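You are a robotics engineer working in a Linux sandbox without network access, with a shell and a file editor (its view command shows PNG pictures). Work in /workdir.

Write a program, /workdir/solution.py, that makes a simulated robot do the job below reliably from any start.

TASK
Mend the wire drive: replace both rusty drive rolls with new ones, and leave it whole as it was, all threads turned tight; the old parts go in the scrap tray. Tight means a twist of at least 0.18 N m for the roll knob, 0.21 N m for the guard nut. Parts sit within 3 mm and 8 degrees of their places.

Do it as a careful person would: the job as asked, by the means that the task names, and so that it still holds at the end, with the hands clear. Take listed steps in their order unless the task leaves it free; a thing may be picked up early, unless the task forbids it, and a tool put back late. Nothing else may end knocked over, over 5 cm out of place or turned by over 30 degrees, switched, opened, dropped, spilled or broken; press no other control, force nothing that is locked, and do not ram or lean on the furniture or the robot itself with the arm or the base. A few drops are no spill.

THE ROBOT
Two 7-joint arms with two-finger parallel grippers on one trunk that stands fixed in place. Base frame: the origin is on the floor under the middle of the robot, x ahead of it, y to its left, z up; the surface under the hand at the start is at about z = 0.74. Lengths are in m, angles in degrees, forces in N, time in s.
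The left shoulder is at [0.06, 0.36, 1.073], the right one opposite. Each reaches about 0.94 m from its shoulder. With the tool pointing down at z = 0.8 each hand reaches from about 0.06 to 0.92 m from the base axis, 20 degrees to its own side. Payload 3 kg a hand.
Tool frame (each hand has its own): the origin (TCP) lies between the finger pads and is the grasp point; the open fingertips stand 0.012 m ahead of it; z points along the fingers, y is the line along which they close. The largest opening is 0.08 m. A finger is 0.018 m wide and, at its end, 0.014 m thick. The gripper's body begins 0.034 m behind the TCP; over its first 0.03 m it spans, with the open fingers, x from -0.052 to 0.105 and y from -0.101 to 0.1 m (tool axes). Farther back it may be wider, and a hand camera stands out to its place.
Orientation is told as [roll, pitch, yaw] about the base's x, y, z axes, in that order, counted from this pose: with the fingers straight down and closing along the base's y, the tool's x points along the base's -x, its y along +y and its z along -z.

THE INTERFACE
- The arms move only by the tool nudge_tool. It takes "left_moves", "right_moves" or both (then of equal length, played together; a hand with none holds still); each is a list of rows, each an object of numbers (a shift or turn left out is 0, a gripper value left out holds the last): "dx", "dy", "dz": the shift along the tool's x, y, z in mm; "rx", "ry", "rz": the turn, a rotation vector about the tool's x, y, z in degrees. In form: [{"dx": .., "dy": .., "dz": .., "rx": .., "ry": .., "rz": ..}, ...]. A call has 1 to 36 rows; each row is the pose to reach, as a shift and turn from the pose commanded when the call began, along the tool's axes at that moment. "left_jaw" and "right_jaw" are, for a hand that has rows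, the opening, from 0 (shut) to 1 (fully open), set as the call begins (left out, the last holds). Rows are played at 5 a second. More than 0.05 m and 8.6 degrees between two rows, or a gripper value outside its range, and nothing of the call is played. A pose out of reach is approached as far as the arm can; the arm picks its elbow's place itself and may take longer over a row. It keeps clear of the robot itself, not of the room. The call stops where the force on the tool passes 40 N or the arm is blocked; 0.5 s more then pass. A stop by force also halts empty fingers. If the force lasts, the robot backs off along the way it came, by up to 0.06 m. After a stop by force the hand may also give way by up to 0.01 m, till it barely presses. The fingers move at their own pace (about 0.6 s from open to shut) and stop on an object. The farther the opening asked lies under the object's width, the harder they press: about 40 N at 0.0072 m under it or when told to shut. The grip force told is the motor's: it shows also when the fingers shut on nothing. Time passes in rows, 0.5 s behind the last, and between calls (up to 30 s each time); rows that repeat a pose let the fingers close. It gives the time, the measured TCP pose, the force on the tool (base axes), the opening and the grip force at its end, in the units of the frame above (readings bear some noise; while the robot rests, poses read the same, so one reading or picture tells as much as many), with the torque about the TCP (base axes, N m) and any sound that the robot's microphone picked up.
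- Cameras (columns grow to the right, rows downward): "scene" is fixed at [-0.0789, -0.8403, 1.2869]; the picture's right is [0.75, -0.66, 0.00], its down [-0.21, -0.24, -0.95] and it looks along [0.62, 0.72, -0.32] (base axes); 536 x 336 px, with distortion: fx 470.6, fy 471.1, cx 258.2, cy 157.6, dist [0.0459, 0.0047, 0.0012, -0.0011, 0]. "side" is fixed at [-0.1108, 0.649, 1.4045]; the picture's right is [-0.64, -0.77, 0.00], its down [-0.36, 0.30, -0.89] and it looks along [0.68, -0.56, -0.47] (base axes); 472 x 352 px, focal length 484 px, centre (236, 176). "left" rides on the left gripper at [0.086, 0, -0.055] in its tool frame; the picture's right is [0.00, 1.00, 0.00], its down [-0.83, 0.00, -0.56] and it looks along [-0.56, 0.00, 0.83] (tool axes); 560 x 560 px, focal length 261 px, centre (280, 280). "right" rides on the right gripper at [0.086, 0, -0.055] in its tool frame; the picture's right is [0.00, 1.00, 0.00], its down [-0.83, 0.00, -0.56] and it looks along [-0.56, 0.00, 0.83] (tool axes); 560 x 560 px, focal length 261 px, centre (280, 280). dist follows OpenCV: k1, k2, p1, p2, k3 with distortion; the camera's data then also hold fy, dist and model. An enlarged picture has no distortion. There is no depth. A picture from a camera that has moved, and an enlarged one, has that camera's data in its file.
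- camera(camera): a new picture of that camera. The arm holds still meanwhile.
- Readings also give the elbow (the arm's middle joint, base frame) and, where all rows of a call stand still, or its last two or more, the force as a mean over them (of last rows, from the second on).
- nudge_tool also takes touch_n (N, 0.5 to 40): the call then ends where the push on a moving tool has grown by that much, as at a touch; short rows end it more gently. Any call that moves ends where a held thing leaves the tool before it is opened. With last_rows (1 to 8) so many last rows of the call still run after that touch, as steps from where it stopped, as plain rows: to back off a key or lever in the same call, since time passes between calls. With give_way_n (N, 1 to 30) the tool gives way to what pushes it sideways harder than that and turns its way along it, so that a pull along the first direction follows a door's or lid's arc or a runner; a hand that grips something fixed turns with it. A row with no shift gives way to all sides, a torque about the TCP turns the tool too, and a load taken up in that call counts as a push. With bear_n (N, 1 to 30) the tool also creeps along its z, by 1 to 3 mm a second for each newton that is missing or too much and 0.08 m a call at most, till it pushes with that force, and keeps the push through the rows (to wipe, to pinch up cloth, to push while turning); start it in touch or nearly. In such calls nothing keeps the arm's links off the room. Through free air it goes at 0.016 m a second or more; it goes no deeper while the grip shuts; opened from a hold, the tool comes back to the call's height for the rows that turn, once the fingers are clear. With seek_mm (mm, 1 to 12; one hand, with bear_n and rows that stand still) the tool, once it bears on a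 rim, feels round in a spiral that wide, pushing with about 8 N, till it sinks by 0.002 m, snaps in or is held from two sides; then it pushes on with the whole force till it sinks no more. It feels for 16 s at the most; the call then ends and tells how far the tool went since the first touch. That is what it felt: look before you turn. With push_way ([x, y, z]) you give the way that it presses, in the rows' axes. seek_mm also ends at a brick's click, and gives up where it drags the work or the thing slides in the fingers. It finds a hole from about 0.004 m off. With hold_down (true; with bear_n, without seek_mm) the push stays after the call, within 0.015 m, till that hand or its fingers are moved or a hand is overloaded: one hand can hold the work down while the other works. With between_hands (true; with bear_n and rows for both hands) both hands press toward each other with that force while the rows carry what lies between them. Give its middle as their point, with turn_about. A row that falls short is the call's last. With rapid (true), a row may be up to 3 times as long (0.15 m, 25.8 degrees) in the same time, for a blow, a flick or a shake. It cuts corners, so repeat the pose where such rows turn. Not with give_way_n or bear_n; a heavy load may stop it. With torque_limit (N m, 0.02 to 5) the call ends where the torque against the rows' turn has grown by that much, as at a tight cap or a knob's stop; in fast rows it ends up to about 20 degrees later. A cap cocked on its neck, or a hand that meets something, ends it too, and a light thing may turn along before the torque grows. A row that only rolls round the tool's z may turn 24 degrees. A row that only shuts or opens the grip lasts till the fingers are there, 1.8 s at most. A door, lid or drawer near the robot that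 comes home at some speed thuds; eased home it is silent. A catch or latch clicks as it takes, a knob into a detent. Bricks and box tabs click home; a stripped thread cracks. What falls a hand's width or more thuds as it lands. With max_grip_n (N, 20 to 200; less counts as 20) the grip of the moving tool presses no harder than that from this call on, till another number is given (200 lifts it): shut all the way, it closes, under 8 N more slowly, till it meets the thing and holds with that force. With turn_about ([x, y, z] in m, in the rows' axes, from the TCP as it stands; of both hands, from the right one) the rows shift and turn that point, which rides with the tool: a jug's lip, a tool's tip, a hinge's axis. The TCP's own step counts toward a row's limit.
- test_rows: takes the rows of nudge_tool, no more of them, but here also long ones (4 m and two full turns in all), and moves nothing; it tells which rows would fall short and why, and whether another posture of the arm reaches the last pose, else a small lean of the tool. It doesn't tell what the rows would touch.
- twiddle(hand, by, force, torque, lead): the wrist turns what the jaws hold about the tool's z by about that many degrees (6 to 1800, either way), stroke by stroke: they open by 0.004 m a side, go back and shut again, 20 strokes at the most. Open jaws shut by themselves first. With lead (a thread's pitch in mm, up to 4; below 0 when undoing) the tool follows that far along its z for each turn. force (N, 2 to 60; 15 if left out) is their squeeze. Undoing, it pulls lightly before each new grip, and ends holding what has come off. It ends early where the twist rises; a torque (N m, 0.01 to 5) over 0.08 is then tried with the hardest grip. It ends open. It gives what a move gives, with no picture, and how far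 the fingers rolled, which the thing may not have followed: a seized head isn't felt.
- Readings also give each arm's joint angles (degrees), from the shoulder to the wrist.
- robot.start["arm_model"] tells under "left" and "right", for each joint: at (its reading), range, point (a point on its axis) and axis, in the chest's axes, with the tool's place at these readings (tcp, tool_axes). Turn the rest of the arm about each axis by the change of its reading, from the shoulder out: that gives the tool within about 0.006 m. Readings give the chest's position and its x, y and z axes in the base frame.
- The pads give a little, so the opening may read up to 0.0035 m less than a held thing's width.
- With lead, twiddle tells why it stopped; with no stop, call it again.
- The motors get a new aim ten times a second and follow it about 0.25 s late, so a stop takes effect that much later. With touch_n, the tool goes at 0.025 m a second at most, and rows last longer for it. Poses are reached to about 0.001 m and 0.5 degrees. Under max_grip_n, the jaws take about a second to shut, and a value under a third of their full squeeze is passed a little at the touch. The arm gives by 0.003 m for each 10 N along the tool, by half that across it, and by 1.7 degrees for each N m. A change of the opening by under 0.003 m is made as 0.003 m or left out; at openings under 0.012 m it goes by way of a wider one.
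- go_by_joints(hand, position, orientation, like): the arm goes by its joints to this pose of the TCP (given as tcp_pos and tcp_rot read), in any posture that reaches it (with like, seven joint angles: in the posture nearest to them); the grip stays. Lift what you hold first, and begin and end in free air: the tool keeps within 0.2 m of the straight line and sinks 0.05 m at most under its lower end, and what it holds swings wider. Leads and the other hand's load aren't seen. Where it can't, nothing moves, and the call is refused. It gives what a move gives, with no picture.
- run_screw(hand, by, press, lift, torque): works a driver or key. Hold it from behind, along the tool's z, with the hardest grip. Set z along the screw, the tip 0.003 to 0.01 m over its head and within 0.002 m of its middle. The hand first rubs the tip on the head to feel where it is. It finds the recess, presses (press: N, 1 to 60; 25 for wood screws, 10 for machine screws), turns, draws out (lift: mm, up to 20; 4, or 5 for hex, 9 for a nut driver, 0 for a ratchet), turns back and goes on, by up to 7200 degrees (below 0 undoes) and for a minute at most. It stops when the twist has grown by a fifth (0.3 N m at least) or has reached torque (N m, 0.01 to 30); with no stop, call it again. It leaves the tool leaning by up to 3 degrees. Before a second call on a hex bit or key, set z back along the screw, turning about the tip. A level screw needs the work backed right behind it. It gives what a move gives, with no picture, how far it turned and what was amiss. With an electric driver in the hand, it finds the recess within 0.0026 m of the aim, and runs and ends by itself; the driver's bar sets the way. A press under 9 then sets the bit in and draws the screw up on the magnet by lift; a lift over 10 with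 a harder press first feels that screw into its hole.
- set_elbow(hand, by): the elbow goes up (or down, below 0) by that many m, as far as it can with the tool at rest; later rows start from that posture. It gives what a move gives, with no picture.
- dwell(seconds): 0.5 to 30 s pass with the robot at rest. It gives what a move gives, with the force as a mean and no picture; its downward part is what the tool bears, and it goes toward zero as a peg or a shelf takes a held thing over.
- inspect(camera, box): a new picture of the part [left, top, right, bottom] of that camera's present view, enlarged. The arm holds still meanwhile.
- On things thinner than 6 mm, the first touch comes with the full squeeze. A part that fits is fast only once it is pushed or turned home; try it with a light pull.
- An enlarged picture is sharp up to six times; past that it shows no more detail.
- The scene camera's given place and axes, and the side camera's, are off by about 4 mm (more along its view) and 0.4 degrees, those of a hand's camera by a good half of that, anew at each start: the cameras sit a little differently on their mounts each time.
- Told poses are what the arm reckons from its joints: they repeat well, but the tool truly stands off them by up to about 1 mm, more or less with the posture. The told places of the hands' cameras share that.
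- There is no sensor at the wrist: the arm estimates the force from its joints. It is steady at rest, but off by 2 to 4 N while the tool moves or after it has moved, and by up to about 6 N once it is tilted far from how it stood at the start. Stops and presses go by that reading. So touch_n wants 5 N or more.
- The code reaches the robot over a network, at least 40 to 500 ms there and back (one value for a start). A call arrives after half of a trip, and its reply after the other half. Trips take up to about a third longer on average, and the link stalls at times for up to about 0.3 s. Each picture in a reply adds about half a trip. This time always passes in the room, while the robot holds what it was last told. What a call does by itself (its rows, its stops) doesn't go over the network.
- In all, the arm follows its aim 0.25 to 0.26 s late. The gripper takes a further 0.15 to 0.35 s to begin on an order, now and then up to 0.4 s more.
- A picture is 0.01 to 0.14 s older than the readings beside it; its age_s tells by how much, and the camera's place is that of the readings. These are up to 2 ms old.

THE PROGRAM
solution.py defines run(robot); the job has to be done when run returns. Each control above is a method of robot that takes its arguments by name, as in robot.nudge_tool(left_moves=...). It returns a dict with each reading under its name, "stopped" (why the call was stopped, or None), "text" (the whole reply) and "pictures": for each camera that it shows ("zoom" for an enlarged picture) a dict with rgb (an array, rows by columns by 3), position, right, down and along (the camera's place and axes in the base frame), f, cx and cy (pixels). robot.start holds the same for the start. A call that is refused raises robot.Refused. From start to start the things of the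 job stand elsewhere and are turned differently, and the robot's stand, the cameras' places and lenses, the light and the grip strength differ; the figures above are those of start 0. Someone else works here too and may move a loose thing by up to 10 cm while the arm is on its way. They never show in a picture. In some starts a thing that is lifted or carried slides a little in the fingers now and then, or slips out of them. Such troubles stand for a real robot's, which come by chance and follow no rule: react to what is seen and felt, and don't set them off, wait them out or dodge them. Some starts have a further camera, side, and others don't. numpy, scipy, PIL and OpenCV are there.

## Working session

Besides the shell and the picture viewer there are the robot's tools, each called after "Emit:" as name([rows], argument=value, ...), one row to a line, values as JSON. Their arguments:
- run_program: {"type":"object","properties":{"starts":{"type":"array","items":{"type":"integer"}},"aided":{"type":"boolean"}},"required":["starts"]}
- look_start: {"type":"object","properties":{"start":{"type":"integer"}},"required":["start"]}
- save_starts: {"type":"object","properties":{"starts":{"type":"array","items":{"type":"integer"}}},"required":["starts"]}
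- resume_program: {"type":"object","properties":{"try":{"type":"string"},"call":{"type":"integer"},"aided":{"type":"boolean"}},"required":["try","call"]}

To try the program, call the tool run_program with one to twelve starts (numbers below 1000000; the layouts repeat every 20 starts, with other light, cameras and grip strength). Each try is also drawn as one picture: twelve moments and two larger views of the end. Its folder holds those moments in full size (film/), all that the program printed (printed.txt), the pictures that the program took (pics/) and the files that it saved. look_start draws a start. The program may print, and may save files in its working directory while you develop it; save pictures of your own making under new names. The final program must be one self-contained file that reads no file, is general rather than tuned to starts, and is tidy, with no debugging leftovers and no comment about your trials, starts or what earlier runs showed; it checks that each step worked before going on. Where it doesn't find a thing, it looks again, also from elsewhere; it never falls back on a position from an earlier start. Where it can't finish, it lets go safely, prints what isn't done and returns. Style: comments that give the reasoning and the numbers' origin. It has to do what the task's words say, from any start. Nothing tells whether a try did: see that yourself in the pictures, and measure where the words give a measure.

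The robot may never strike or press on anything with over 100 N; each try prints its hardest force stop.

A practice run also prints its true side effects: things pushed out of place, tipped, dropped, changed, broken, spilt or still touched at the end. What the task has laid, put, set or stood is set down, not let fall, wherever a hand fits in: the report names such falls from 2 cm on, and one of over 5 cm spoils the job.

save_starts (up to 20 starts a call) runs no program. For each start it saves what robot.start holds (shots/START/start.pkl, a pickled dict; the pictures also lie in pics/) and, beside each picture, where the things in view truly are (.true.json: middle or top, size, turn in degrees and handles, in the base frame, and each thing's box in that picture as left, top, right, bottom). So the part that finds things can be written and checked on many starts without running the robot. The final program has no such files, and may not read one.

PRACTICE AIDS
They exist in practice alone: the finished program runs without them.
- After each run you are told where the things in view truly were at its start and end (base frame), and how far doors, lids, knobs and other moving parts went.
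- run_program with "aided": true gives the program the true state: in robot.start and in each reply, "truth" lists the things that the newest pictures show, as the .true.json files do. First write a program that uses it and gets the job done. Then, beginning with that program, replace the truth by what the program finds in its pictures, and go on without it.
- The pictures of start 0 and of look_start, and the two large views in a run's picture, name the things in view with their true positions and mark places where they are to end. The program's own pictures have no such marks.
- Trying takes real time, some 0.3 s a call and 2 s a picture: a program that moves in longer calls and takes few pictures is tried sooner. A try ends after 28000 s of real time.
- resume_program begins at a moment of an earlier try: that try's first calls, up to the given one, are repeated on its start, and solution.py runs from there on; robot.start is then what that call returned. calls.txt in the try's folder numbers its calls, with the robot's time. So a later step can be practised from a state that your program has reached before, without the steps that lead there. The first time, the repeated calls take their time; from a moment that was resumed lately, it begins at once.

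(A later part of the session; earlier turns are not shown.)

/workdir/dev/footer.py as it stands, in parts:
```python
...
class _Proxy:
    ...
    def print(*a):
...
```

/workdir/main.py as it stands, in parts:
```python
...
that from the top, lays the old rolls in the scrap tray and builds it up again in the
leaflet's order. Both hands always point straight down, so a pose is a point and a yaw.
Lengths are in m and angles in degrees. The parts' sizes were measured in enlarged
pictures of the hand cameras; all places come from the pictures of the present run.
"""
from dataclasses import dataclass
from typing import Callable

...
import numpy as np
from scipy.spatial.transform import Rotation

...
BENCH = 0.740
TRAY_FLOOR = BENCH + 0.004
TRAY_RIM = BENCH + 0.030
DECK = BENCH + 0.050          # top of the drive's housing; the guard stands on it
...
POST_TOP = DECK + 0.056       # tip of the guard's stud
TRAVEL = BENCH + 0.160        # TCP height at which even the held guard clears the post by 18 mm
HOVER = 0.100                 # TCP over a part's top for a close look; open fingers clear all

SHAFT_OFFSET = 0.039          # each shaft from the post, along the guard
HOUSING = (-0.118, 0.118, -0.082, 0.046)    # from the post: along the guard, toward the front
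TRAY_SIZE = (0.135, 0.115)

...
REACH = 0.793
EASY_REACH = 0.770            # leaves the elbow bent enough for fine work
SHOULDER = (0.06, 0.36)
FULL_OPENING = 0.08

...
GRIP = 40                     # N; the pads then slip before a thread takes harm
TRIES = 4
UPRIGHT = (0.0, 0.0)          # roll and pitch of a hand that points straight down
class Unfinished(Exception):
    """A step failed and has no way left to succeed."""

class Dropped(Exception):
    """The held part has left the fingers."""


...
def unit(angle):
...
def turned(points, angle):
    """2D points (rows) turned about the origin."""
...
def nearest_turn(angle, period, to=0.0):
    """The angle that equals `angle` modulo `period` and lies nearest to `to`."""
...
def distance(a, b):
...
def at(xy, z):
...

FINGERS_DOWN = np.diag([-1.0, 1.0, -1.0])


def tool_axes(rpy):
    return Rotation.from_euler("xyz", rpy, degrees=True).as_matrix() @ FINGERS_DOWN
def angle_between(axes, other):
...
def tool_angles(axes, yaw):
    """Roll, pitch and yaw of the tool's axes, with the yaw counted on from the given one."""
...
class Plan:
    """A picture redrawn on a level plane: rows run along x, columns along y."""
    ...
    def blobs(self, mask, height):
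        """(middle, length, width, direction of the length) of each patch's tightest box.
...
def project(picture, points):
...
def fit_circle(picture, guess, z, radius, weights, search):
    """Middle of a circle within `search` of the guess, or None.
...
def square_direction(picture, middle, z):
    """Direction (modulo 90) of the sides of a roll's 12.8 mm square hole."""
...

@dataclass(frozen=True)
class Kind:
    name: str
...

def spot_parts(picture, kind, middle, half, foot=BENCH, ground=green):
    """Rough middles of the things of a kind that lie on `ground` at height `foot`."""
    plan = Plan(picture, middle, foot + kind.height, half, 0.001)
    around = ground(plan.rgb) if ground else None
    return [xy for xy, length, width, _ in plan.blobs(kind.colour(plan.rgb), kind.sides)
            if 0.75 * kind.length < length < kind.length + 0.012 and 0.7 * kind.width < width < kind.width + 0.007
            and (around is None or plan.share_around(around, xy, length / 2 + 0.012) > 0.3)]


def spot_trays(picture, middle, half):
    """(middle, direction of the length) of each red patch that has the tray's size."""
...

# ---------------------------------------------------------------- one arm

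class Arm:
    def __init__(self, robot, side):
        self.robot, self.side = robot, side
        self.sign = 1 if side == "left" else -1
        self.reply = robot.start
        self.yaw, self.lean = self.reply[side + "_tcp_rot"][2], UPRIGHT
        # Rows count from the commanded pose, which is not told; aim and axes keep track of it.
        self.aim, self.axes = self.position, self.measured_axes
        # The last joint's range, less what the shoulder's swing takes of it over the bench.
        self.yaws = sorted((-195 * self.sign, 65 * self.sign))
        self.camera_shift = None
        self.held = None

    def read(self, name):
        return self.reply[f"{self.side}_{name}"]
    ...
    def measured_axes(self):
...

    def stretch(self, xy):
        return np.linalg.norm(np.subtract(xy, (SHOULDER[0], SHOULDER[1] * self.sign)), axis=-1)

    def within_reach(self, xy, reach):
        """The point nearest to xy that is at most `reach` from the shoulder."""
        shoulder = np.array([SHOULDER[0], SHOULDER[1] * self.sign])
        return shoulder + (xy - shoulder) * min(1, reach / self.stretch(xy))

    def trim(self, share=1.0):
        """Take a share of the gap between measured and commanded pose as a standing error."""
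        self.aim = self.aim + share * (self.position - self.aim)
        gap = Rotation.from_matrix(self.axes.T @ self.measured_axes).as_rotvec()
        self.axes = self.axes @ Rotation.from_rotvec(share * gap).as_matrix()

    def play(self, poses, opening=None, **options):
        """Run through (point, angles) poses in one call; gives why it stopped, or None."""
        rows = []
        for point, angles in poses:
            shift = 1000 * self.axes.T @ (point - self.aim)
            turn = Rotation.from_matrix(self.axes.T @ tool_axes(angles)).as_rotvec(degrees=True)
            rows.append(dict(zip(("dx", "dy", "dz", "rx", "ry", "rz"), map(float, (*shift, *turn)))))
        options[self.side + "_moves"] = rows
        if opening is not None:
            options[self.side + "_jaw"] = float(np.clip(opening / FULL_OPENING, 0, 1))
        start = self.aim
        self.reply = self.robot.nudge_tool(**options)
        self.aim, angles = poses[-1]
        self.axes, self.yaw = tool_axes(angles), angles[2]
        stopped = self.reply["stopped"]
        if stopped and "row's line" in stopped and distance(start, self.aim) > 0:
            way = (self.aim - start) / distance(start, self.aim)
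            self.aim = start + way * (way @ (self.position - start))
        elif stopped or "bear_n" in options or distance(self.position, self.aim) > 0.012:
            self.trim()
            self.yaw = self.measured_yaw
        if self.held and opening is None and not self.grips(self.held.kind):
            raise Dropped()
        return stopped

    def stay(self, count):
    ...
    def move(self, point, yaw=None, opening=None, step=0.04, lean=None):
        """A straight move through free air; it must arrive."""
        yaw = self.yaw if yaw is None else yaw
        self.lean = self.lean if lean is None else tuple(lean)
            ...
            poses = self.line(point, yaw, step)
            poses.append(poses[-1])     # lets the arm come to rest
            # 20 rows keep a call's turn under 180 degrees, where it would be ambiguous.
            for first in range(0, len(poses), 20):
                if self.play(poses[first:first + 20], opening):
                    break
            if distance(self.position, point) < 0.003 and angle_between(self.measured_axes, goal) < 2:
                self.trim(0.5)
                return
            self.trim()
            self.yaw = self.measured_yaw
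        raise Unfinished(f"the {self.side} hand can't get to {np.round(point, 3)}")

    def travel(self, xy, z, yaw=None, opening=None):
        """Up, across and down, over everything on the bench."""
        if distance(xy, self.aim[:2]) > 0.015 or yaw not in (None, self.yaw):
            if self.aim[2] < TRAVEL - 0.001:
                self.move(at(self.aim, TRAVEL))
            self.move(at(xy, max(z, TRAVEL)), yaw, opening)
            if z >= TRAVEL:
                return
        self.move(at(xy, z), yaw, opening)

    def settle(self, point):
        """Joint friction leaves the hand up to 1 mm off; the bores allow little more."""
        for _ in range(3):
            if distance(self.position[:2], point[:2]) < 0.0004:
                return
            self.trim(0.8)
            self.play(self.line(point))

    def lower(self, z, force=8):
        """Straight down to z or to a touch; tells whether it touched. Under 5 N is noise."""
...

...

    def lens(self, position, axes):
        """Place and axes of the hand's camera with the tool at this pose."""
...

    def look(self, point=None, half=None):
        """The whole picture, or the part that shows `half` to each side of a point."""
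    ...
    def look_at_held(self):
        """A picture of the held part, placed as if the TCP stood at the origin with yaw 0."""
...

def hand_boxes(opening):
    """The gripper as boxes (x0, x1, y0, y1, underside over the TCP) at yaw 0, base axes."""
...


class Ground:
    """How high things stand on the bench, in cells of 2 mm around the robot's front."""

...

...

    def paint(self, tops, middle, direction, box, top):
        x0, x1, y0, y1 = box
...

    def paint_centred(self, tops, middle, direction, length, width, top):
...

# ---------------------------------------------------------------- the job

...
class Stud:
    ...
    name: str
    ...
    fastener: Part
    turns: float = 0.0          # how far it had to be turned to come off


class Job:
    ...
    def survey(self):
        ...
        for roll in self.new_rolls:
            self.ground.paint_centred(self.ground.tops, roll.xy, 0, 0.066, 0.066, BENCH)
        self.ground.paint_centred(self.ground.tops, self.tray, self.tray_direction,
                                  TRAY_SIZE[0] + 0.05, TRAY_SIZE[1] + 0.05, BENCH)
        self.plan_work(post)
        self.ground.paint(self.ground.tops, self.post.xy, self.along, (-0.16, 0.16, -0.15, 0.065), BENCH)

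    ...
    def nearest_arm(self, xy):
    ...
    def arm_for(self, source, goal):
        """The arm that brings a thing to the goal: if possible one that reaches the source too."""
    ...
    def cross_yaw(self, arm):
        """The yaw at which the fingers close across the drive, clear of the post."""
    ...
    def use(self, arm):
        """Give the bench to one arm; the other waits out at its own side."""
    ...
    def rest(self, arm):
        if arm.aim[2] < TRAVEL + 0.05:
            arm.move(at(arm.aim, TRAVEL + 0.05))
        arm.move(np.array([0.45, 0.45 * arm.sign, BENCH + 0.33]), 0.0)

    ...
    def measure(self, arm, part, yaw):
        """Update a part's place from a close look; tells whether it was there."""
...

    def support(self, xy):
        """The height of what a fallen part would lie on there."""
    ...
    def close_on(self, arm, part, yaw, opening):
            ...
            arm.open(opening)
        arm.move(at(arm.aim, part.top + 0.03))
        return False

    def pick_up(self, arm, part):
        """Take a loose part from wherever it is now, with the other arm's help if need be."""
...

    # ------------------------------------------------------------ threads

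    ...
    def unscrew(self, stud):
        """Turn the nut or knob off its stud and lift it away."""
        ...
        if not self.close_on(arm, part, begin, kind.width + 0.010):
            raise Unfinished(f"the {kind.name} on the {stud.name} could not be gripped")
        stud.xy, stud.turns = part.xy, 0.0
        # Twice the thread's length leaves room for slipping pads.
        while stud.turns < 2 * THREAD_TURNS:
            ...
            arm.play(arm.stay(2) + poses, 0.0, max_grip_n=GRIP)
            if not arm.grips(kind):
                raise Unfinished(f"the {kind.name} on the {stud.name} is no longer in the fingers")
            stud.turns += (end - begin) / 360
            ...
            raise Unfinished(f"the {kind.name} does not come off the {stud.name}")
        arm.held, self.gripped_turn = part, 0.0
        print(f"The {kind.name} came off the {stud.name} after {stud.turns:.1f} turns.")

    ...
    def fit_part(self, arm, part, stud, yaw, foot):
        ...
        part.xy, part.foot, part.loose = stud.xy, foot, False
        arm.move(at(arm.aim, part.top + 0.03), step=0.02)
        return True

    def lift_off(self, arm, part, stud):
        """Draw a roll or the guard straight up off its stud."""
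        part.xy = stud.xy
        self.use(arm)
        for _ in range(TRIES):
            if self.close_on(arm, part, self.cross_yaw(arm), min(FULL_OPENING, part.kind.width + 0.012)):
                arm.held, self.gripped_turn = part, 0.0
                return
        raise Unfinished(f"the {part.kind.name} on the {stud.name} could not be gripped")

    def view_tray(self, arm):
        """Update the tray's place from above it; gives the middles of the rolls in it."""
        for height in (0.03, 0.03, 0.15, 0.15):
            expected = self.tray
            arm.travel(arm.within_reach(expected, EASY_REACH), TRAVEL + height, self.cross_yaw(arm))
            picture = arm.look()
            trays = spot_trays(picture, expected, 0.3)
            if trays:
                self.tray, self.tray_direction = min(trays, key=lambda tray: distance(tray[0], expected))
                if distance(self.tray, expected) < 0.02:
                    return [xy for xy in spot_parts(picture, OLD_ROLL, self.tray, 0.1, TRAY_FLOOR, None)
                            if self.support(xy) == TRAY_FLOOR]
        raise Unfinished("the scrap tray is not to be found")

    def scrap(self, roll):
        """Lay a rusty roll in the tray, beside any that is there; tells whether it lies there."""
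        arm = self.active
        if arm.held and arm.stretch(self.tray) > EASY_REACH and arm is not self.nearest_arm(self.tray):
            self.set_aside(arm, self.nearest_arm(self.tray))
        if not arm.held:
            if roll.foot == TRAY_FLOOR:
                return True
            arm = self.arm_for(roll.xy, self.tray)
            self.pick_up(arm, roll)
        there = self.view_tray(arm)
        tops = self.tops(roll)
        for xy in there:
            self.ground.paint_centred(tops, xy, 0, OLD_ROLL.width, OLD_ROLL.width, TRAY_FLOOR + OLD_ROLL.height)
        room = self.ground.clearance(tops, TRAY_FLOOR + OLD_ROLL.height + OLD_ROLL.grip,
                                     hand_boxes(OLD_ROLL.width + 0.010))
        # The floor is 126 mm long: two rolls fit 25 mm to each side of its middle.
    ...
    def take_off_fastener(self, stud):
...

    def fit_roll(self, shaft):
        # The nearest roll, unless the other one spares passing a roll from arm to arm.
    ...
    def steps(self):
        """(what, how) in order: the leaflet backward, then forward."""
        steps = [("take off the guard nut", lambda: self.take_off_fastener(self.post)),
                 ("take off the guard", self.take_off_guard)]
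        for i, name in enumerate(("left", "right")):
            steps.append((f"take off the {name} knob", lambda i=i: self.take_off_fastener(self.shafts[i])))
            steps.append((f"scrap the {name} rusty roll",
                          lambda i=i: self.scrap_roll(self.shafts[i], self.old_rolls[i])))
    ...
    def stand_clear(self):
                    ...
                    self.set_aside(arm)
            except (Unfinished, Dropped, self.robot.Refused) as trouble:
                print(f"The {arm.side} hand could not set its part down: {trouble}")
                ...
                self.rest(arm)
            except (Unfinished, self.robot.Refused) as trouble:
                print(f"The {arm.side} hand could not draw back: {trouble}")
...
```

View /workdir/v/m.png

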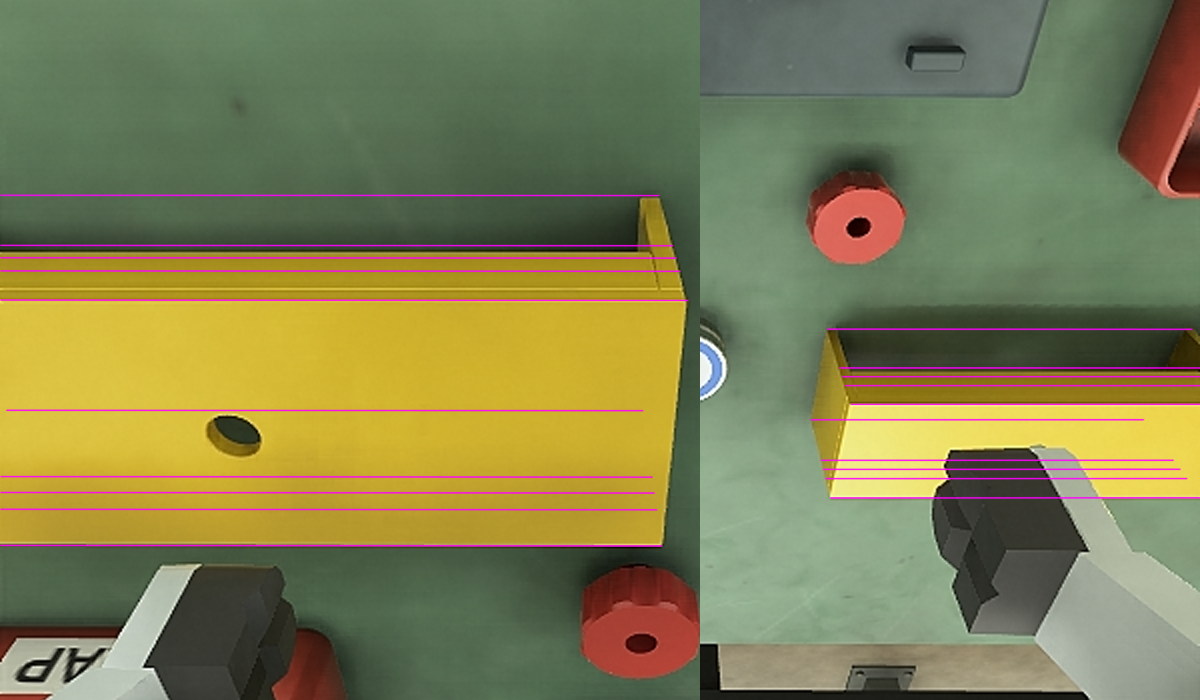

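```bash
cd /workdir && python3 - <<'EOF'
s=open('main.py').read()
def rep(a,b,n=1):
    global s
    assert s.count(a)>=1,a
    if n==1: assert s.count(a)==1,(a,s.count(a))
    s=s.replace(a,b)
def between(a,b,new):
    global s
    i=s.index(a); j=s.index(b,i); s=s[:i]+new+s[j:]

rep('''leaflet's order. Both hands always point straight down, so a pose is a point and a yaw.
''','''leaflet's order. The hands point straight down, so a pose is a point and a yaw; they lean
only to fetch a part that has fallen or been moved, and to turn it right side up again.
''')
rep('from dataclasses import dataclass\n','from dataclasses import dataclass, field\n')
rep('from scipy.spatial.transform','from scipy.ndimage import map_coordinates\nfrom scipy.optimize import minimize\nfrom scipy.spatial.transform')
rep('''TRAVEL = BENCH + 0.160        # TCP height at which even the held guard clears the post by 18 mm
''','''HEADROOM = 0.018              # between a carried part and the post, the tallest thing here
TRAVEL = POST_TOP + HEADROOM + 0.036    # TCP height on the way; the guard hangs 36 mm under it
''')
between('HOUSING = ','TRAY_SIZE','''# The bare drive as boxes from the post: along the guard, toward the front, and their tops.
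DRIVE = [((-0.118, 0.118), (-0.081, 0.044), BENCH + 0.004),     # foot
         ((-0.102, 0.102), (-0.081, 0.044), DECK),              # housing
         ((0.015, 0.065), (-0.150, -0.080), DECK),              # motor
         ((-0.072, 0.072), (-0.071, -0.050), DECK + 0.007),     # idlers' arms
         ((-0.054, 0.054), (-0.076, -0.046), DECK + 0.024),     # idlers
         ((0.088, 0.124), (-0.031, -0.014), DECK + 0.023),      # wire guides
         ((-0.124, -0.088), (-0.031, -0.014), DECK + 0.023),
         ((0.033, 0.045), (-0.006, 0.006), DECK + 0.029),       # shafts
         ((-0.045, -0.033), (-0.006, 0.006), DECK + 0.029),
         ((-0.006, 0.006), (-0.006, 0.006), POST_TOP)]          # post
''')
rep('''SHOULDER = (0.06, 0.36)
''','''LEANING_REACH = 0.620         # leaves a hand free to lean any way
''')
rep('''class Dropped(Exception):
    """The held part has left the fingers."""
''','''class Blocked(Unfinished):
    """A hand met something, or fell short, in a move that should have been free."""


class Dropped(Unfinished):
    """The held part has left the fingers."""
''')
rep('''FINGERS_DOWN = np.diag([-1.0, 1.0, -1.0])


''','''def block(x, y, z, step=0.008):
    """Points on the faces of a box that is given as three pairs of bounds."""
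    ticks = [np.linspace(a, b, int(abs(b - a) / step) + 2) for a, b in (x, y, z)]
    points = np.stack(np.meshgrid(*ticks), axis=-1).reshape(-1, 3)
    return points[((points == points.min(0)) | (points == points.max(0))).any(1)]


def drum(radius, *heights):
    """Points on circles round the z axis."""
    return np.array([at(radius * unit(angle), z) for angle in range(0, 360, 15) for z in heights])


def about_z(angle):
    return Rotation.from_euler("z", angle, degrees=True).as_matrix()


X, Y, Z = np.eye(3)
FINGERS_DOWN = np.diag([-1.0, 1.0, -1.0])


''')

# ---- parts
between('@dataclass(frozen=True)\nclass Kind','def spot_parts','''@dataclass(frozen=True, eq=False)
class Kind:
    name: str
    width: float                # across the fingers
    length: float
    height: float
    grip: float                 # TCP over the part's top; the fingertips stay 3 mm over its rest
    colour: Callable
    sides: float                # how far down its sides that colour shows
    pieces: tuple               # convex pieces, as points round the middle of its widest section
    mark: float = 0.0           # radius of the circle on its top that gives its middle
    shade: tuple = ()           # colour mix that rises outward across that circle
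    pitch: float = 0.0          # of its thread: M6 and M8
    tight: float = 0.0          # N m, from the task

    @property
    def solid(self):
        return np.vstack(self.pieces)

    @property
    def crown(self):
        """Its top over that middle."""
        return self.solid[:, 2].max()


BRIGHTNESS, REDNESS, UNBLUE = (1 / 3, 1 / 3, 1 / 3), (1, 0, 0), (1, 0, -1)
# Nut and knob are a head on a narrower hub, the guard is a shallow lid on two end walls,
# and a roll is the same on both faces.
NUT_PIECES = drum(0.016, -0.0065, 0.0065), drum(0.0085, -0.0135, 0.0)
KNOB_PIECES = drum(0.013, -0.006, 0.006), drum(0.0095, -0.010, 0.0)
GUARD_PIECES = tuple(block(x, (-0.0275, 0.0275), (low, 0.022)) for x, low in
                     (((-0.078, 0.078), 0.004), ((-0.078, -0.072), -0.022), ((0.072, 0.078), -0.022)))
ROLL_PIECES = (drum(0.020, -0.007, 0.007),)
NUT = Kind("guard nut", 0.032, 0.032, 0.020, -0.003, red, 0.006, NUT_PIECES, 0.0043, BRIGHTNESS, 0.00125, 0.21)
KNOB = Kind("roll knob", 0.026, 0.026, 0.016, 0.0, black, 0.012, KNOB_PIECES, 0.0033, BRIGHTNESS, 0.001, 0.18)
GUARD = Kind("guard", 0.055, 0.156, 0.044, -0.008, yellow, 0.044, GUARD_PIECES, 0.0047, REDNESS)
NEW_ROLL = Kind("new roll", 0.040, 0.040, 0.014, 0.001, blue, 0.0, ROLL_PIECES, 0.018, UNBLUE)
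OLD_ROLL = Kind("rusty roll", 0.040, 0.040, 0.014, 0.001, rust, 0.014, ROLL_PIECES)


@dataclass(eq=False)
class Part:
    kind: Kind
    xy: np.ndarray
    foot: float = BENCH
    direction: float = 0.0      # of the guard's length, or of a roll's square hole
    loose: bool = True          # is neither on the drive nor scrapped
    lost: bool = False          # is not known to stand upright at xy
    fresh_grips: int = 0
    failed_grips: list = field(default_factory=list)

    @property
    def top(self):
        return self.foot + self.kind.height

    @property
    def pose(self):
        return at(self.xy, self.top - self.kind.crown), about_z(self.direction)


@dataclass
class Grip:
    """How a part sits in the hand."""
    width: float                # between the pads
    points: np.ndarray          # the part's solid in the tool's axes
    lean: tuple = UPRIGHT       # of the hand when it sets the part down

    @classmethod
    def from_above(cls, kind):
        return cls(kind.width, (kind.solid - (kind.crown + kind.grip) * Z) @ FINGERS_DOWN)


''')
rep('''# ---------------------------------------------------------------- one arm
''','''# ---------------------------------------------------------------- fallen parts

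def outline(picture, pieces, middle, axes):
    """The pixels that convex pieces cover in a picture."""
    canvas = np.zeros(picture["rgb"].shape[:2], np.uint8)
    for piece in pieces:
        pixels = 16 * (np.column_stack(project(picture, middle + piece @ axes.T)) - 0.5)
        cv2.fillConvexPoly(canvas, cv2.convexHull(np.clip(pixels, -3e4, 3e4).astype(np.int32)), 1, shift=4)
    return canvas


def coloured_outline(picture, kind, middle, axes):
    """Bare steel mirrors the bench, so of a new roll only the near face's blue ring counts."""
    if kind is not NEW_ROLL:
        return outline(picture, kind.pieces, middle, axes)
    face = kind.pieces[0][::2] * (0.9, 0.9, -np.sign((picture["position"] - middle) @ axes[:, 2]))
    return outline(picture, [face], middle, axes)


def fit_pose(pictures, kind, xy, half, twins):
    """The middle and axes at which a part's outline best covers its colour, or None."""
    views = []
    for picture in pictures:    # at half size, which is still finer than 1 mm a pixel
        view = {**picture, "rgb": cv2.resize(picture["rgb"], None, fx=0.5, fy=0.5, interpolation=cv2.INTER_AREA),
                **{key: picture[key] / 2 for key in ("f", "cx", "cy")}}
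        mask = cv2.morphologyEx(kind.colour(view["rgb"]).astype(np.uint8), cv2.MORPH_CLOSE, np.ones((3, 3)))
        for twin in twins:
            mask[outline(view, [1.15 * kind.solid], *twin.pose) > 0] = 0
        cv2.drawContours(mask, cv2.findContours(mask, cv2.RETR_EXTERNAL, cv2.CHAIN_APPROX_SIMPLE)[0], -1, 1, -1)
        views.append((view, mask))

    # Roughly: the point whose lines of sight all meet a patch of the part's size.
    ticks = np.linspace(-half, half, 51)
    grid = np.stack(np.meshgrid(xy[0] + ticks, xy[1] + ticks, np.arange(BENCH + 0.006, TRAVEL - 0.03, 0.003)), -1)
    votes = 0
    for view, mask in views:
        size = kind.width * view["f"] / distance(view["position"], at(xy, BENCH))
        near, wide = (cv2.GaussianBlur(mask.astype(np.float32), (0, 0), size * k) for k in (0.3, 1.0))
        votes = votes + map_coordinates(near - wide, project(view, grid)[::-1], order=1)
    start = grid.reshape(-1, 3)[votes.argmax()]

    def cost(middle, axes):
        """Covered pixels of other colours less those of its own; a view that is hidden counts 0."""
        covers = [(coloured_outline(view, kind, middle, axes), mask) for view, mask in views]
        misses = [cv2.countNonZero(cover) - 2 * cv2.countNonZero(cover & mask) for cover, mask in covers]
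        return sum(min(miss, 0.1 * miss) for miss in misses)

    def refine(middle, axes):
        def pose(step):     # a unit is 4 mm or 14 degrees
            return middle + 0.004 * step[:3], Rotation.from_rotvec(0.25 * step[3:]).as_matrix() @ axes
        simplex = np.vstack([np.zeros(6), np.eye(6)])
        best = minimize(lambda step: cost(*pose(step)), simplex[0], method="Nelder-Mead",
                        options={"initial_simplex": simplex, "xatol": 0.03, "fatol": 2, "maxfev": 400})
        return best.fun, pose(best.x)

    # Refine the best of many attitudes, then the winner's look-alikes a quarter turn apart.
    attitudes = sorted(Rotation.random(400, 0).as_matrix(), key=lambda axes: cost(start, axes))
    middle, axes = min((refine(start, axes) for axes in attitudes[:5]), key=lambda fit: fit[0])[1]
    quarters = Rotation.from_rotvec(np.outer(np.arange(4) * np.pi / 2, X)).as_matrix()
    middle, axes = min((refine(middle, axes @ turn) for turn in quarters), key=lambda fit: fit[0])[1]

    # It is the part if, in two views at least, outline and colour agree as to their area.
    matches = []
    for view, mask in views:
        cover = coloured_outline(view, kind, middle, axes)
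        close = mask & cv2.dilate(cover, np.ones((15, 15)))
        matches.append((cover & mask).sum() / max((cover | close).sum(), 1))
    print("fit", kind.name, np.round(middle * 1000, 1), np.round(axes[:, 2], 2), np.round(matches, 2))
    if sorted(matches)[-2] < 0.75:
        return None

    # Seen from above, the head hides the hub; but the dark bore lies higher with the hub up.
    def bore_shade(z):
        return sum(cv2.mean(picture["rgb"].sum(2, np.float32), outline(picture, [drum(kind.mark, z)], middle, axes))[0]
                   for picture in pictures)
    upward = np.sign(axes[2, 2])
    axes = axes @ quarters[2] if upward < 0 and kind is not GUARD and abs(axes[2, 2]) > 0.7 else axes
    if kind.pitch and axes[2, 2] > 0.7 and bore_shade(kind.height - kind.crown) < bore_shade(kind.crown):
        axes = axes @ quarters[2]
    return middle, axes


def hand_points(width, opening):
    """The gripper in its own axes, with all the room that the fingers sweep as they shut."""
    pieces = [block((-0.022, 0.022), (-0.102, 0.102), (-0.070, -0.034)),          # body
              block((-0.053, 0.110), (-0.020, 0.020), (-0.080, -0.046)),          # camera, and the box opposite
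              block((-0.055, 0.055), (-0.055, 0.055), (-0.260, -0.080), 0.02)]    # wrist
    for side in (1, -1):        # a fingertip, and where the finger flares out
        pieces += [block((-0.009, 0.009), (side * width / 2, side * (opening / 2 + 0.016)), (-0.016, 0.012), 0.005),
                   block((-0.011, 0.011), (side * width / 2, side * (opening / 2 + 0.027)), (-0.034, -0.016))]
    return np.vstack(pieces)


def ways_to_grip(kind):
    """(width, TCP, tool's axes, depth given away) of every grip, in the part's own axes.

    A round part is taken across any diameter. The guard is taken across an end wall, either
    way, by a hand that leans outward from it, or from above by the middle of its lid.
    """
    def sweep(width, point, closing, toward, angles):
        for cos, sin in unit(angles).T:
            wrist = cos * np.cross(toward, closing) + sin * toward
            for back in (0.002, 0.006, 0.010):
                yield width, point + back * wrist, np.column_stack([np.cross(wrist, closing), closing, -wrist]), back

    if kind is not GUARD:
        for angle in range(0, 360, 15):
            yield from sweep(kind.width, np.zeros(3), at(unit(angle), 0), Z, np.arange(0, 360, 5))
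        return
    for sign in (1, -1):
        yield from sweep(kind.width, 0.010 * Z, sign * Y, Z, np.array([90]))
        for end in (X, -X):
            for width, closing in ((kind.width, Y), (kind.height, Z)):
                yield from sweep(width, 0.072 * end, sign * closing, end, np.arange(0, 181, 5))


def best_rest(kind, points, tool):
    """(merit, pitch) of the best way to set down a part that is held as `points`.

    The hand can turn it about the closing line only, and near the bench through some 80
    degrees. So a part that is upside down goes on its rim, the guard on its end, and gets
    upright with the next grip. A round part tips over by itself for the last 10 or 20 degrees.
    """
    hand = block((-0.009, 0.009), (0, 0), (0, 0.012), 1), block((-0.053, 0.110), (0, 0), (-0.046, -0.046), 1)
    hand = np.vstack(hand)
    halfway = X if kind is GUARD else np.cross(tool[:, 1], Z)
    rests = [(3, Z), (2, halfway), (2, -halfway), (3 if kind in (NEW_ROLL, OLD_ROLL) else 1, -Z), (1, Y), (1, -Y)]
    best = (-np.inf, 0.0)
    for worth, up in rests[:6 if kind is GUARD else 4]:
        x, y, z = up @ tool
        level = np.degrees(np.arctan2(x, -z))
        for slack in (0,) if kind is GUARD else (0, 10) if worth == 2 else (0, 10, 20):
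            pitch = np.sign(level) * max(abs(level) - slack, 0)
            cos, sin = unit(pitch)
            lowest_hand, lowest_part = ((p[:, 0] * sin - p[:, 2] * cos).min() for p in (hand, points))
            if abs(y) < 0.01 and abs(pitch) < 66 and lowest_hand > lowest_part + 0.0015:
                best = max(best, (100 * worth - 0.3 * slack - 0.05 * abs(pitch), pitch))
    return best


# ---------------------------------------------------------------- one arm
''')

# ---- arm
rep('''        self.held = None

    def read(''','''        self.held, self.grip = None, None
        self.shoulder = np.array([0.06, 0.36 * self.sign, 1.073])

    def read(''')
between('    def stretch(self','    def trim(','''    def stretch(self, xy):
        return np.linalg.norm(xy - self.shoulder[:2], axis=-1)

    def within_reach(self, xy, reach):
        """The point nearest to xy that is at most `reach` from the shoulder."""
        return self.shoulder[:2] + (xy - self.shoulder[:2]) * min(1, reach / self.stretch(xy))

    def reaches(self, point, axes):
        """By the arm model the wrist lies 207 mm behind the TCP and 88 mm off the tool's axis,
        and gets 719 mm from the shoulder; 15 mm of that are kept in hand."""
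        x, y, z = (point - 0.207 * axes[:, 2] - self.shoulder) @ axes
        return np.hypot(np.hypot(x, y) - 0.088, z) < 0.704

    def hang(self, lean):
        """How far the hand and what it holds reach under the TCP at this lean."""
        points = np.vstack([OPEN_HAND] + ([self.grip.points] if self.held else []))
        return -(points @ tool_axes((*lean, 0))[2]).min()

''')
rep('''def ways_to_grip(''','''OPEN_HAND = hand_points(FULL_OPENING, FULL_OPENING)


def ways_to_grip(''')
rep('''        if self.held and opening is None and not self.grips(self.held.kind):
            raise Dropped()
''','''        if self.held and opening is None and not self.grips(self.grip.width):
            raise Dropped(f"the {self.held.kind.name} slipped out of the {self.side} hand")
''')
between('''            poses.append(poses[-1])     # lets''','    def settle(','''            poses.append(poses[-1])     # lets the arm come to rest
            # 20 rows keep a call's turn under 180 degrees, where it would be ambiguous.
            stopped = any(self.play(poses[first:first + 20], opening) for first in range(0, len(poses), 20))
            if distance(self.position, point) < 0.003 and angle_between(self.measured_axes, goal) < 2:
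                self.trim(0.5)
                return
            self.trim()
            self.yaw = self.measured_yaw
            if stopped or np.linalg.norm(self.read("wrist_force")) > 12:    # twice the reading's error
                break
        raise Blocked(f"the {self.side} hand can't get to {np.round(point, 3)}")

    def travel(self, xy, z, yaw=None, opening=None, lean=UPRIGHT, over=POST_TOP):
        """Up, across and down, over everything on the bench."""
        if distance(xy, self.aim[:2]) > 0.015 or yaw not in (None, self.yaw) or lean != self.lean:
            height = max(TRAVEL, over + HEADROOM + max(self.hang(lean), self.hang(self.lean)))
            if self.aim[2] < height - 0.001:
                self.move(at(self.aim, height))
            self.move(at(xy, max(z, height)), yaw, opening, lean=lean)
            if z >= height:
                return
        self.move(at(xy, z), yaw, opening)

    def rise(self, over):
        """Straight up till the hand clears that height, and upright there."""
        self.move(at(self.aim, max(self.aim[2], over + HEADROOM + self.hang(self.lean))), step=0.02)
        if self.lean != UPRIGHT and not self.held:
            self.move(self.aim, lean=UPRIGHT)

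''')
between('    def lower(self','    def lens(','''    def feel(self, goal, force=8):
        """Straight to the goal or to a touch; tells whether it touched. Under 5 N is noise.

        A stop comes 0.25 s late, so the last 16 mm, where the touch is due, go in 2 mm rows.
        """
        length = distance(goal, self.aim)
        rough = max(length - 0.016, 0)
        steps = [*np.linspace(0, rough, min(int(np.ceil(rough / 0.004)), 26) + 1)[1:],
                 *np.linspace(rough, length, int((length - rough) / 0.002) + 2)[1:]]
        poses = [(self.aim + (goal - self.aim) * step / length, (*self.lean, self.yaw)) for step in steps]
        return bool(self.play(poses, touch_n=force))

    def lower(self, z, force=8):
        return self.feel(at(self.aim, z), force)

    def shut(self):
        self.play(self.stay(2), 0.0, max_grip_n=GRIP)

    def open(self, opening):
        self.held = None
        self.play(self.stay(2), opening)

    def grips(self, width):
        """The pads give, so the opening may read 3.5 mm under the part's width."""
        return -0.004 < self.read("opening") - width < 0.003

    def take(self, part, grip=None):
        self.held, self.grip, part.loose = part, grip or Grip.from_above(part.kind), True

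''')

# ---- ground
between('def hand_boxes','class Ground','')
between('    def paint(self, tops','# ---------------------------------------------------------------- the job','''    def paint(self, tops, middle, direction, points, top):
        """Draw in the outline of points that are given from a middle and a direction."""
        cells = (middle + turned(np.asarray(points)[:, :2], direction) - self.corner) / self.STEP
        cv2.fillConvexPoly(tops, cv2.convexHull(np.round(cells)[:, ::-1].astype(np.int32)), top)

    def paint_box(self, tops, middle, direction, length, width, top):
        corners = [(a * length / 2, b * width / 2) for a in (1, -1) for b in (1, -1)]
        self.paint(tops, middle, direction, corners, top)

    def clearance(self, tops):
        """A function that tells how far a set of points stays, sideways, from all that is as high."""
        levels = np.unique(tops)
        layers = [(tops < level).astype(np.uint8) for level in (*levels, np.inf)]
        gaps = np.array([cv2.distanceTransform(free, cv2.DIST_L2, 5) - cv2.distanceTransform(1 - free, cv2.DIST_L2, 5)
                         for free in layers])

        def room(points):
            cells = np.clip(np.round((points[..., :2] - self.corner) / self.STEP).astype(int), 0, len(tops) - 1)
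            layer = np.searchsorted(levels, points[..., 2] - 0.0005)
            return self.STEP * np.clip(gaps[layer, cells[..., 0], cells[..., 1]].min(-1), -100, 100)
        return room


''')
rep('''    turns: float = 0.0          # how far it had to be turned to come off
''','')
rep('self.ground.paint_centred(self.ground.tops, roll.xy, 0, 0.066, 0.066, BENCH)','self.ground.paint_box(self.ground.tops, roll.xy, 0, 0.066, 0.066, BENCH)')
rep('''        self.ground.paint_centred(self.ground.tops, self.tray, self.tray_direction,
                                  TRAY_SIZE[0] + 0.05, TRAY_SIZE[1] + 0.05, BENCH)
''','''        self.ground.paint_box(self.ground.tops, self.tray, self.tray_direction, *np.add(TRAY_SIZE, 0.05), BENCH)
''')
rep('self.ground.paint(self.ground.tops, self.post.xy, self.along, (-0.16, 0.16, -0.15, 0.065), BENCH)',
    'self.ground.paint(self.ground.tops, self.post.xy, self.along, block((-0.16, 0.16), (-0.15, 0.065), (0, 0)), BENCH)')

between('    def support(self, xy)','    # ------------------------------------------------------------ threads','''    def in_tray(self, xy):
        return bool((np.abs(turned(xy - self.tray, -self.tray_direction)) < np.array(TRAY_SIZE) / 2).all())

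    def viewer(self, xy):
        return min((arm for arm in self.arms if arm.camera_shift is not None), key=lambda arm: arm.stretch(xy))

    def study(self, part, xy):
        """Look at a place from four sides; the pose of the part if it lies there, else None."""
        arm, half = self.viewer(xy), 0.045 + part.kind.length / 2
        self.use(arm)
        pictures = []
        yaws = np.linspace(arm.yaws[0] + 10, arm.yaws[1] - 10, 4)
        for yaw in yaws if arm.yaw < yaws.mean() else yaws[::-1]:
            # 60 mm short of the place it is in the picture's middle; the guard may stand on end.
            arm.travel(arm.within_reach(xy - 0.06 * unit(yaw), EASY_REACH),
                       max(TRAVEL, BENCH + part.kind.length + 0.035), yaw, FULL_OPENING)
            pictures.append(arm.look(at(xy, BENCH + 0.035), half + 0.015))
        twins = [other for other in self.parts if other.kind is part.kind and other is not part]
        return fit_pose(pictures, part.kind, xy, half, twins)

    def locate(self, part):
        """The pose of a part, looked for where it was last, then near by, then all over the bench."""
        last, kind = part.xy, part.kind
        pose = self.study(part, last)
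        seen = [other.xy for other in self.parts if other.kind is kind]
        places = [last, last + (-0.1, 0.1), last + (-0.1, -0.1)]
        places += [np.array([x, y]) for y in (0.0, 0.25, -0.25) for x in (0.5, 0.7)]
        for place in places:
            if pose:
                break
            arm = self.nearest_arm(place)
            self.use(arm)
            arm.travel(arm.within_reach(place, 0.75), BENCH + 0.25, 0.0, FULL_OPENING)
            plan = Plan(arm.look(), place, BENCH + kind.height / 2, 0.3, 0.001)
            patches = [xy for xy, length, width, _ in plan.blobs(kind.colour(plan.rgb), 0.0)
                       if 0.6 * kind.width < length < 1.3 * kind.length + 0.015 and width > 0.4 * kind.height]
            # Only a close look tells the part from a shadow, a drawing or another job's part.
            for xy in sorted(patches, key=lambda xy: distance(xy, last)):
                if not pose and distance(xy, place) < 0.25 and all(distance(xy, other) > 0.03 for other in seen):
                    seen.append(xy)
                    pose = self.study(part, xy)
        if not pose:
            raise Unfinished(f"the {kind.name} is not to be found")
        return pose

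    # ------------------------------------------------------------ room

    def room(self, without):
        """The clearance function for the bench with the tray, the drive and all parts but one."""
        ground = self.ground
        tops = ground.tops.copy()
        ground.paint_box(tops, self.tray, self.tray_direction, *TRAY_SIZE, TRAY_RIM)
        ground.paint_box(tops, self.tray, self.tray_direction, *np.subtract(TRAY_SIZE, 0.010), TRAY_FLOOR)
        shapes = [(self.post.xy, self.along, block(along, across, (0, 0), 1), top) for along, across, top in DRIVE]
        shapes += [(part.xy, part.direction, part.kind.solid, part.top) for part in self.parts if part is not without]
        for shape in sorted(shapes, key=lambda shape: shape[3]):
            ground.paint(tops, *shape)
        return ground.clearance(tops)

    def grip_yaw(self, arm, part):
        """The yaw with most room for the hand, or None if it has none. A new roll is taken
        square to its hole where that has room."""
        kind, room = part.kind, self.room(part)
        hand = hand_points(kind.width, kind.width + 0.016)
        if kind is GUARD:
            yaws = [nearest_turn(part.direction, 180, -90 * arm.sign)]
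        else:
            yaws = np.arange(nearest_turn(part.direction, 10, arm.yaws[0] + 5), arm.yaws[1], 10)
        gaps = {yaw: room(at(part.xy, part.top + kind.grip) + hand @ tool_axes((0, 0, yaw)).T) for yaw in yaws}

        def merit(yaw):
            skew = abs(nearest_turn(yaw - part.direction, 90)) if kind is NEW_ROLL else 0
            return 1000 * min(gaps[yaw], 0.015) - 0.1 * skew - 0.005 * abs(yaw - self.cross_yaw(arm))
        return max((yaw for yaw in yaws if gaps[yaw] > 0.002), key=merit, default=None)

    def at_hand(self, part):
        """Whether a hand that points straight down gets at an upright part."""
        arm = self.nearest_arm(part.xy)
        return arm.stretch(part.xy) < REACH and self.grip_yaw(arm, part) is not None

    def free_spot(self, arm, other=None):
        """The nearest bare place (and a yaw) for the held part, in reach of `other` too."""
        grip, room = arm.grip, self.room(arm.held)
        upright = grip.lean == UPRIGHT
        spots = np.mgrid[0.38:0.80:0.01, -0.45:0.45:0.01].reshape(2, -1).T
        reach = EASY_REACH - 0.02 if upright else LEANING_REACH
        spots = spots[np.all([a.stretch(spots) < reach for a in (arm, other or arm)], axis=0)]
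        places = np.insert(spots, 2, BENCH + arm.hang(grip.lean), axis=1)[:, None]
        best = (-np.inf,)
        for yaw in [self.cross_yaw(arm)] + ([self.along - 90] if upright and arm.held.kind is not GUARD else []):
            axes = tool_axes((*grip.lean, yaw))
            hand = room(places + hand_points(grip.width, grip.width + 0.025) @ axes.T)
            bare = room((places + grip.points @ axes.T) * (1, 1, 0) + (BENCH + 0.002) * Z)
            # 45 mm of bare bench leaves room for the fingers at this part and at its neighbours.
            merit = (20 * np.minimum(hand, 0.02) + 10 * np.minimum(bare, 0.045)
                     - 0.5 * np.linalg.norm(spots - arm.aim[:2], axis=1) - 0.0002 * abs(yaw - arm.yaw))
            merit[(hand < 0.006) | (bare < 0.012)] = -np.inf
            best = max(best, (merit.max(), tuple(spots[merit.argmax()]), yaw))
        if best[0] == -np.inf:
            raise Unfinished(f"there is no bare place for the {arm.held.kind.name}")
        return np.array(best[1]), best[2]

    # ------------------------------------------------------------ taking and setting down

    def sits_straight(self, arm):
        """Whether the held part is still where it was gripped; also reads a new roll's turn.

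        The camera sees it at a low angle, so sinking shifts its mark as sliding does, and
        a tilt of a few degrees spoils the circle.
        """
        kind, picture = arm.held.kind, arm.look_at_held()
        xy = fit_circle(picture, np.zeros(2), -kind.grip, kind.mark, kind.shade, 0.009)
        print("in_hand", None if xy is None else np.round(xy * 1000, 1))
        if xy is None or np.linalg.norm(xy) > 0.0035:
            return False
        if kind is NEW_ROLL:
            self.gripped_turn = square_direction(picture, xy, -kind.grip)
        return True

    def close_on(self, arm, part, yaw, opening):
        """Come down round a part and shut the fingers; tells whether they hold it."""
        self.use(arm)
        arm.travel(part.xy, np.clip(arm.aim[2], part.top + 0.05, max(TRAVEL, part.top + HOVER)), yaw, opening)
        # Feel the way from over the tallest loose thing, in case one has been moved here.
        arm.move(at(part.xy, max(part.top + 0.02, BENCH + GUARD.height + 0.016)))
        if not arm.lower(part.top + part.kind.grip, 10):
            arm.shut()
            if arm.grips(part.kind.width):
                return True
            arm.open(opening)
        arm.rise(part.top)
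        return False

    def pick_up(self, arm, part):
        """Take a loose part from wherever it is now, with the other arm's help if need be."""
        kind = part.kind
        if self.active.held:
            self.set_aside(self.active)     # a fresh grip puts it straight again
        for _ in range(2 * TRIES):
            taker = arm if arm.stretch(part.xy) < REACH else self.nearest_arm(part.xy)
            expected, yaw = part.xy, self.grip_yaw(taker, part)
            if yaw is None or taker.stretch(part.xy) > REACH or not self.measure(taker, part, yaw):
                self.recover(part)
            yaw = self.grip_yaw(taker, part)
            # If it has moved, look again: the camera is calibrated for a look from straight above.
            if (distance(part.xy, expected) > 0.012 or yaw is None
                    or not self.close_on(taker, part, yaw, kind.width + 0.016)):
                continue
            taker.take(part)
            self.gripped_turn = part.direction - taker.measured_yaw
            taker.move(at(taker.aim, part.top + 0.03), step=0.02)
            if taker is arm:
                return
            self.set_aside(taker, arm)
        raise Unfinished(f"the {kind.name} could not be picked up")

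    def set_down(self, arm, xy, yaw, foot):
        """Lower the held part till it touches and let go; False if it meets something early."""
        part, grip = arm.held, arm.grip
        z = foot + arm.hang(grip.lean)
        # Feel the way down from over the tallest loose thing, in case one has been moved here.
        arm.travel(xy, z + GUARD.height + 0.004, yaw, lean=grip.lean)
        # A part that has slid in the fingers may touch some mm early or late.
        arm.lower(z - 0.008, 6)
        if arm.position[2] > z + 0.008:
            arm.move(at(arm.aim, z + GUARD.height + 0.01), step=0.02)
            return False
        points = arm.position + grip.points @ arm.measured_axes.T
        part.xy, part.foot = (points.min(0) + points.max(0))[:2] / 2, foot
        part.direction = arm.measured_yaw + self.gripped_turn
        arm.open(grip.width + (0.020 if part.kind is GUARD else 0.010))
        arm.rise(max(points[:, 2].max(), TRAY_RIM))
        return True

    def set_aside(self, arm, other=None):
        """Lay the held part on the bench, where the `other` arm reaches it too."""
        kind = arm.held.kind
        for _ in range(TRIES):
            xy, yaw = self.free_spot(arm, other)
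            if self.set_down(arm, xy, yaw, BENCH):
                return
            self.ground.paint_box(self.ground.tops, xy, yaw, kind.length, kind.width, BENCH + GUARD.height)
        raise Unfinished(f"the {kind.name} could not be set down")

    # ------------------------------------------------------------ when a part falls

    def plan_grip(self, part, middle, axes):
        """The arm, the hand's pose and the grip that bring a part nearest to upright."""
        kind, room, solid = part.kind, self.room(part), part.kind.solid
        hands = {width: hand_points(width, width + 0.014) for width in (kind.width, kind.height)}
        best = (-np.inf,)
        for width, point, own_axes, back in ways_to_grip(kind):
            position, tool = middle + axes @ point, axes @ own_axes
            if tool[2, 2] > -0.45 or abs(tool[2, 1]) > 0.65:    # leans over 63, or 40 sideways
                continue
            # The map may be 2 mm wrong, and the hand goes by feel; but room comes first.
            gap = 1000 * room(position + hands[width] @ tool.T)
            if gap < -2:
                continue
            points = (solid - point) @ own_axes
            merit, pitch = best_rest(kind, points, own_axes)
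            merit += 2 * min(gap, 8) - 250 * (gap < 2) - 1000 * back - 20 * abs(tool[2, 1]) - 10 * tool[2, 2]
            merit -= 150 * sum(distance(position, place) < 0.03 and angle_between(tool, failed) < 25
                               for place, failed in part.failed_grips)
            for arm in self.arms:
                angles = tool_angles(tool, np.mean(arm.yaws))
                total = merit - 10 * arm.stretch(position[:2])
                if total > best[0] and arm.yaws[0] < angles[2] < arm.yaws[1] and arm.reaches(position, tool):
                    best = total, arm, position, angles, Grip(width, points, (0.0, pitch))
        if len(best) == 1:
            raise Unfinished(f"the {kind.name} lies where no hand gets at it")
        print("plan", round(best[0]), best[1].side, np.round(best[2] * 1000), np.round(best[3]), best[4].lean)
        return best[1:]

    def fetch(self, part, middle, axes):
        """Take a part however it lies, and set it on bare bench, nearer to upright."""
        arm, position, angles, grip = self.plan_grip(part, middle, axes)
        lean, tool = tuple(angles[:2]), tool_axes(angles)
        top = (middle + part.kind.solid @ axes.T)[:, 2].max()
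        # Straight down, but the last stretch along the pads' faces, so that they pass the part.
        way = Z - tool[2, 1] * tool[:, 1]
        near = position + way * (min(top - position[2], 0.03) + 0.02) / way[2]
        self.use(arm)
        over = max(top, POST_TOP)
        arm.travel(near[:2], over + HEADROOM + arm.hang(lean), angles[2], grip.width + 0.014, lean, over)
        if not arm.feel(near, 10):
            arm.feel(position, 10)
        if distance(arm.position, position) < 0.004:
            arm.shut()
            if arm.grips(grip.width):
                arm.take(part, grip)
                if not arm.feel(arm.aim + 0.025 * Z, 15):   # it might be caught
                    self.set_aside(arm)
                    return
            arm.open(grip.width + 0.014)
        part.failed_grips.append((position, tool))
        arm.rise(over)

    def recover(self, part):
        """Find a part that isn't where it was, and see that it stands upright and at hand."""
        kind, part.lost = part.kind, True
        for _ in range(2 * TRIES):
            if self.active.held:
                self.set_aside(self.active)
            middle, axes = self.locate(part)
            part.xy, part.foot = middle[:2], middle[2] + kind.crown - kind.height
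            part.direction = np.degrees(np.arctan2(axes[1, 0], axes[0, 0]))
            upright = axes[2, 2] > 0.95         # within 18 degrees, which the fit may be off
            stud = next((stud for stud in (self.post, *self.shafts) if stud.fastener is part), None)
            floor = TRAY_FLOOR if kind is OLD_ROLL and self.in_tray(part.xy) else BENCH
            if upright and stud and distance(part.xy, stud.xy) < 0.003:     # the thread may have caught
                self.unscrew(stud)
                continue
            if upright and abs(part.foot - floor) < 0.0035:
                part.foot = floor
                if self.at_hand(part):
                    part.lost = False
                    return
            self.fetch(part, middle, axes)
        raise Unfinished(f"the {kind.name} could not be put right")

    def persist(self, part, step):
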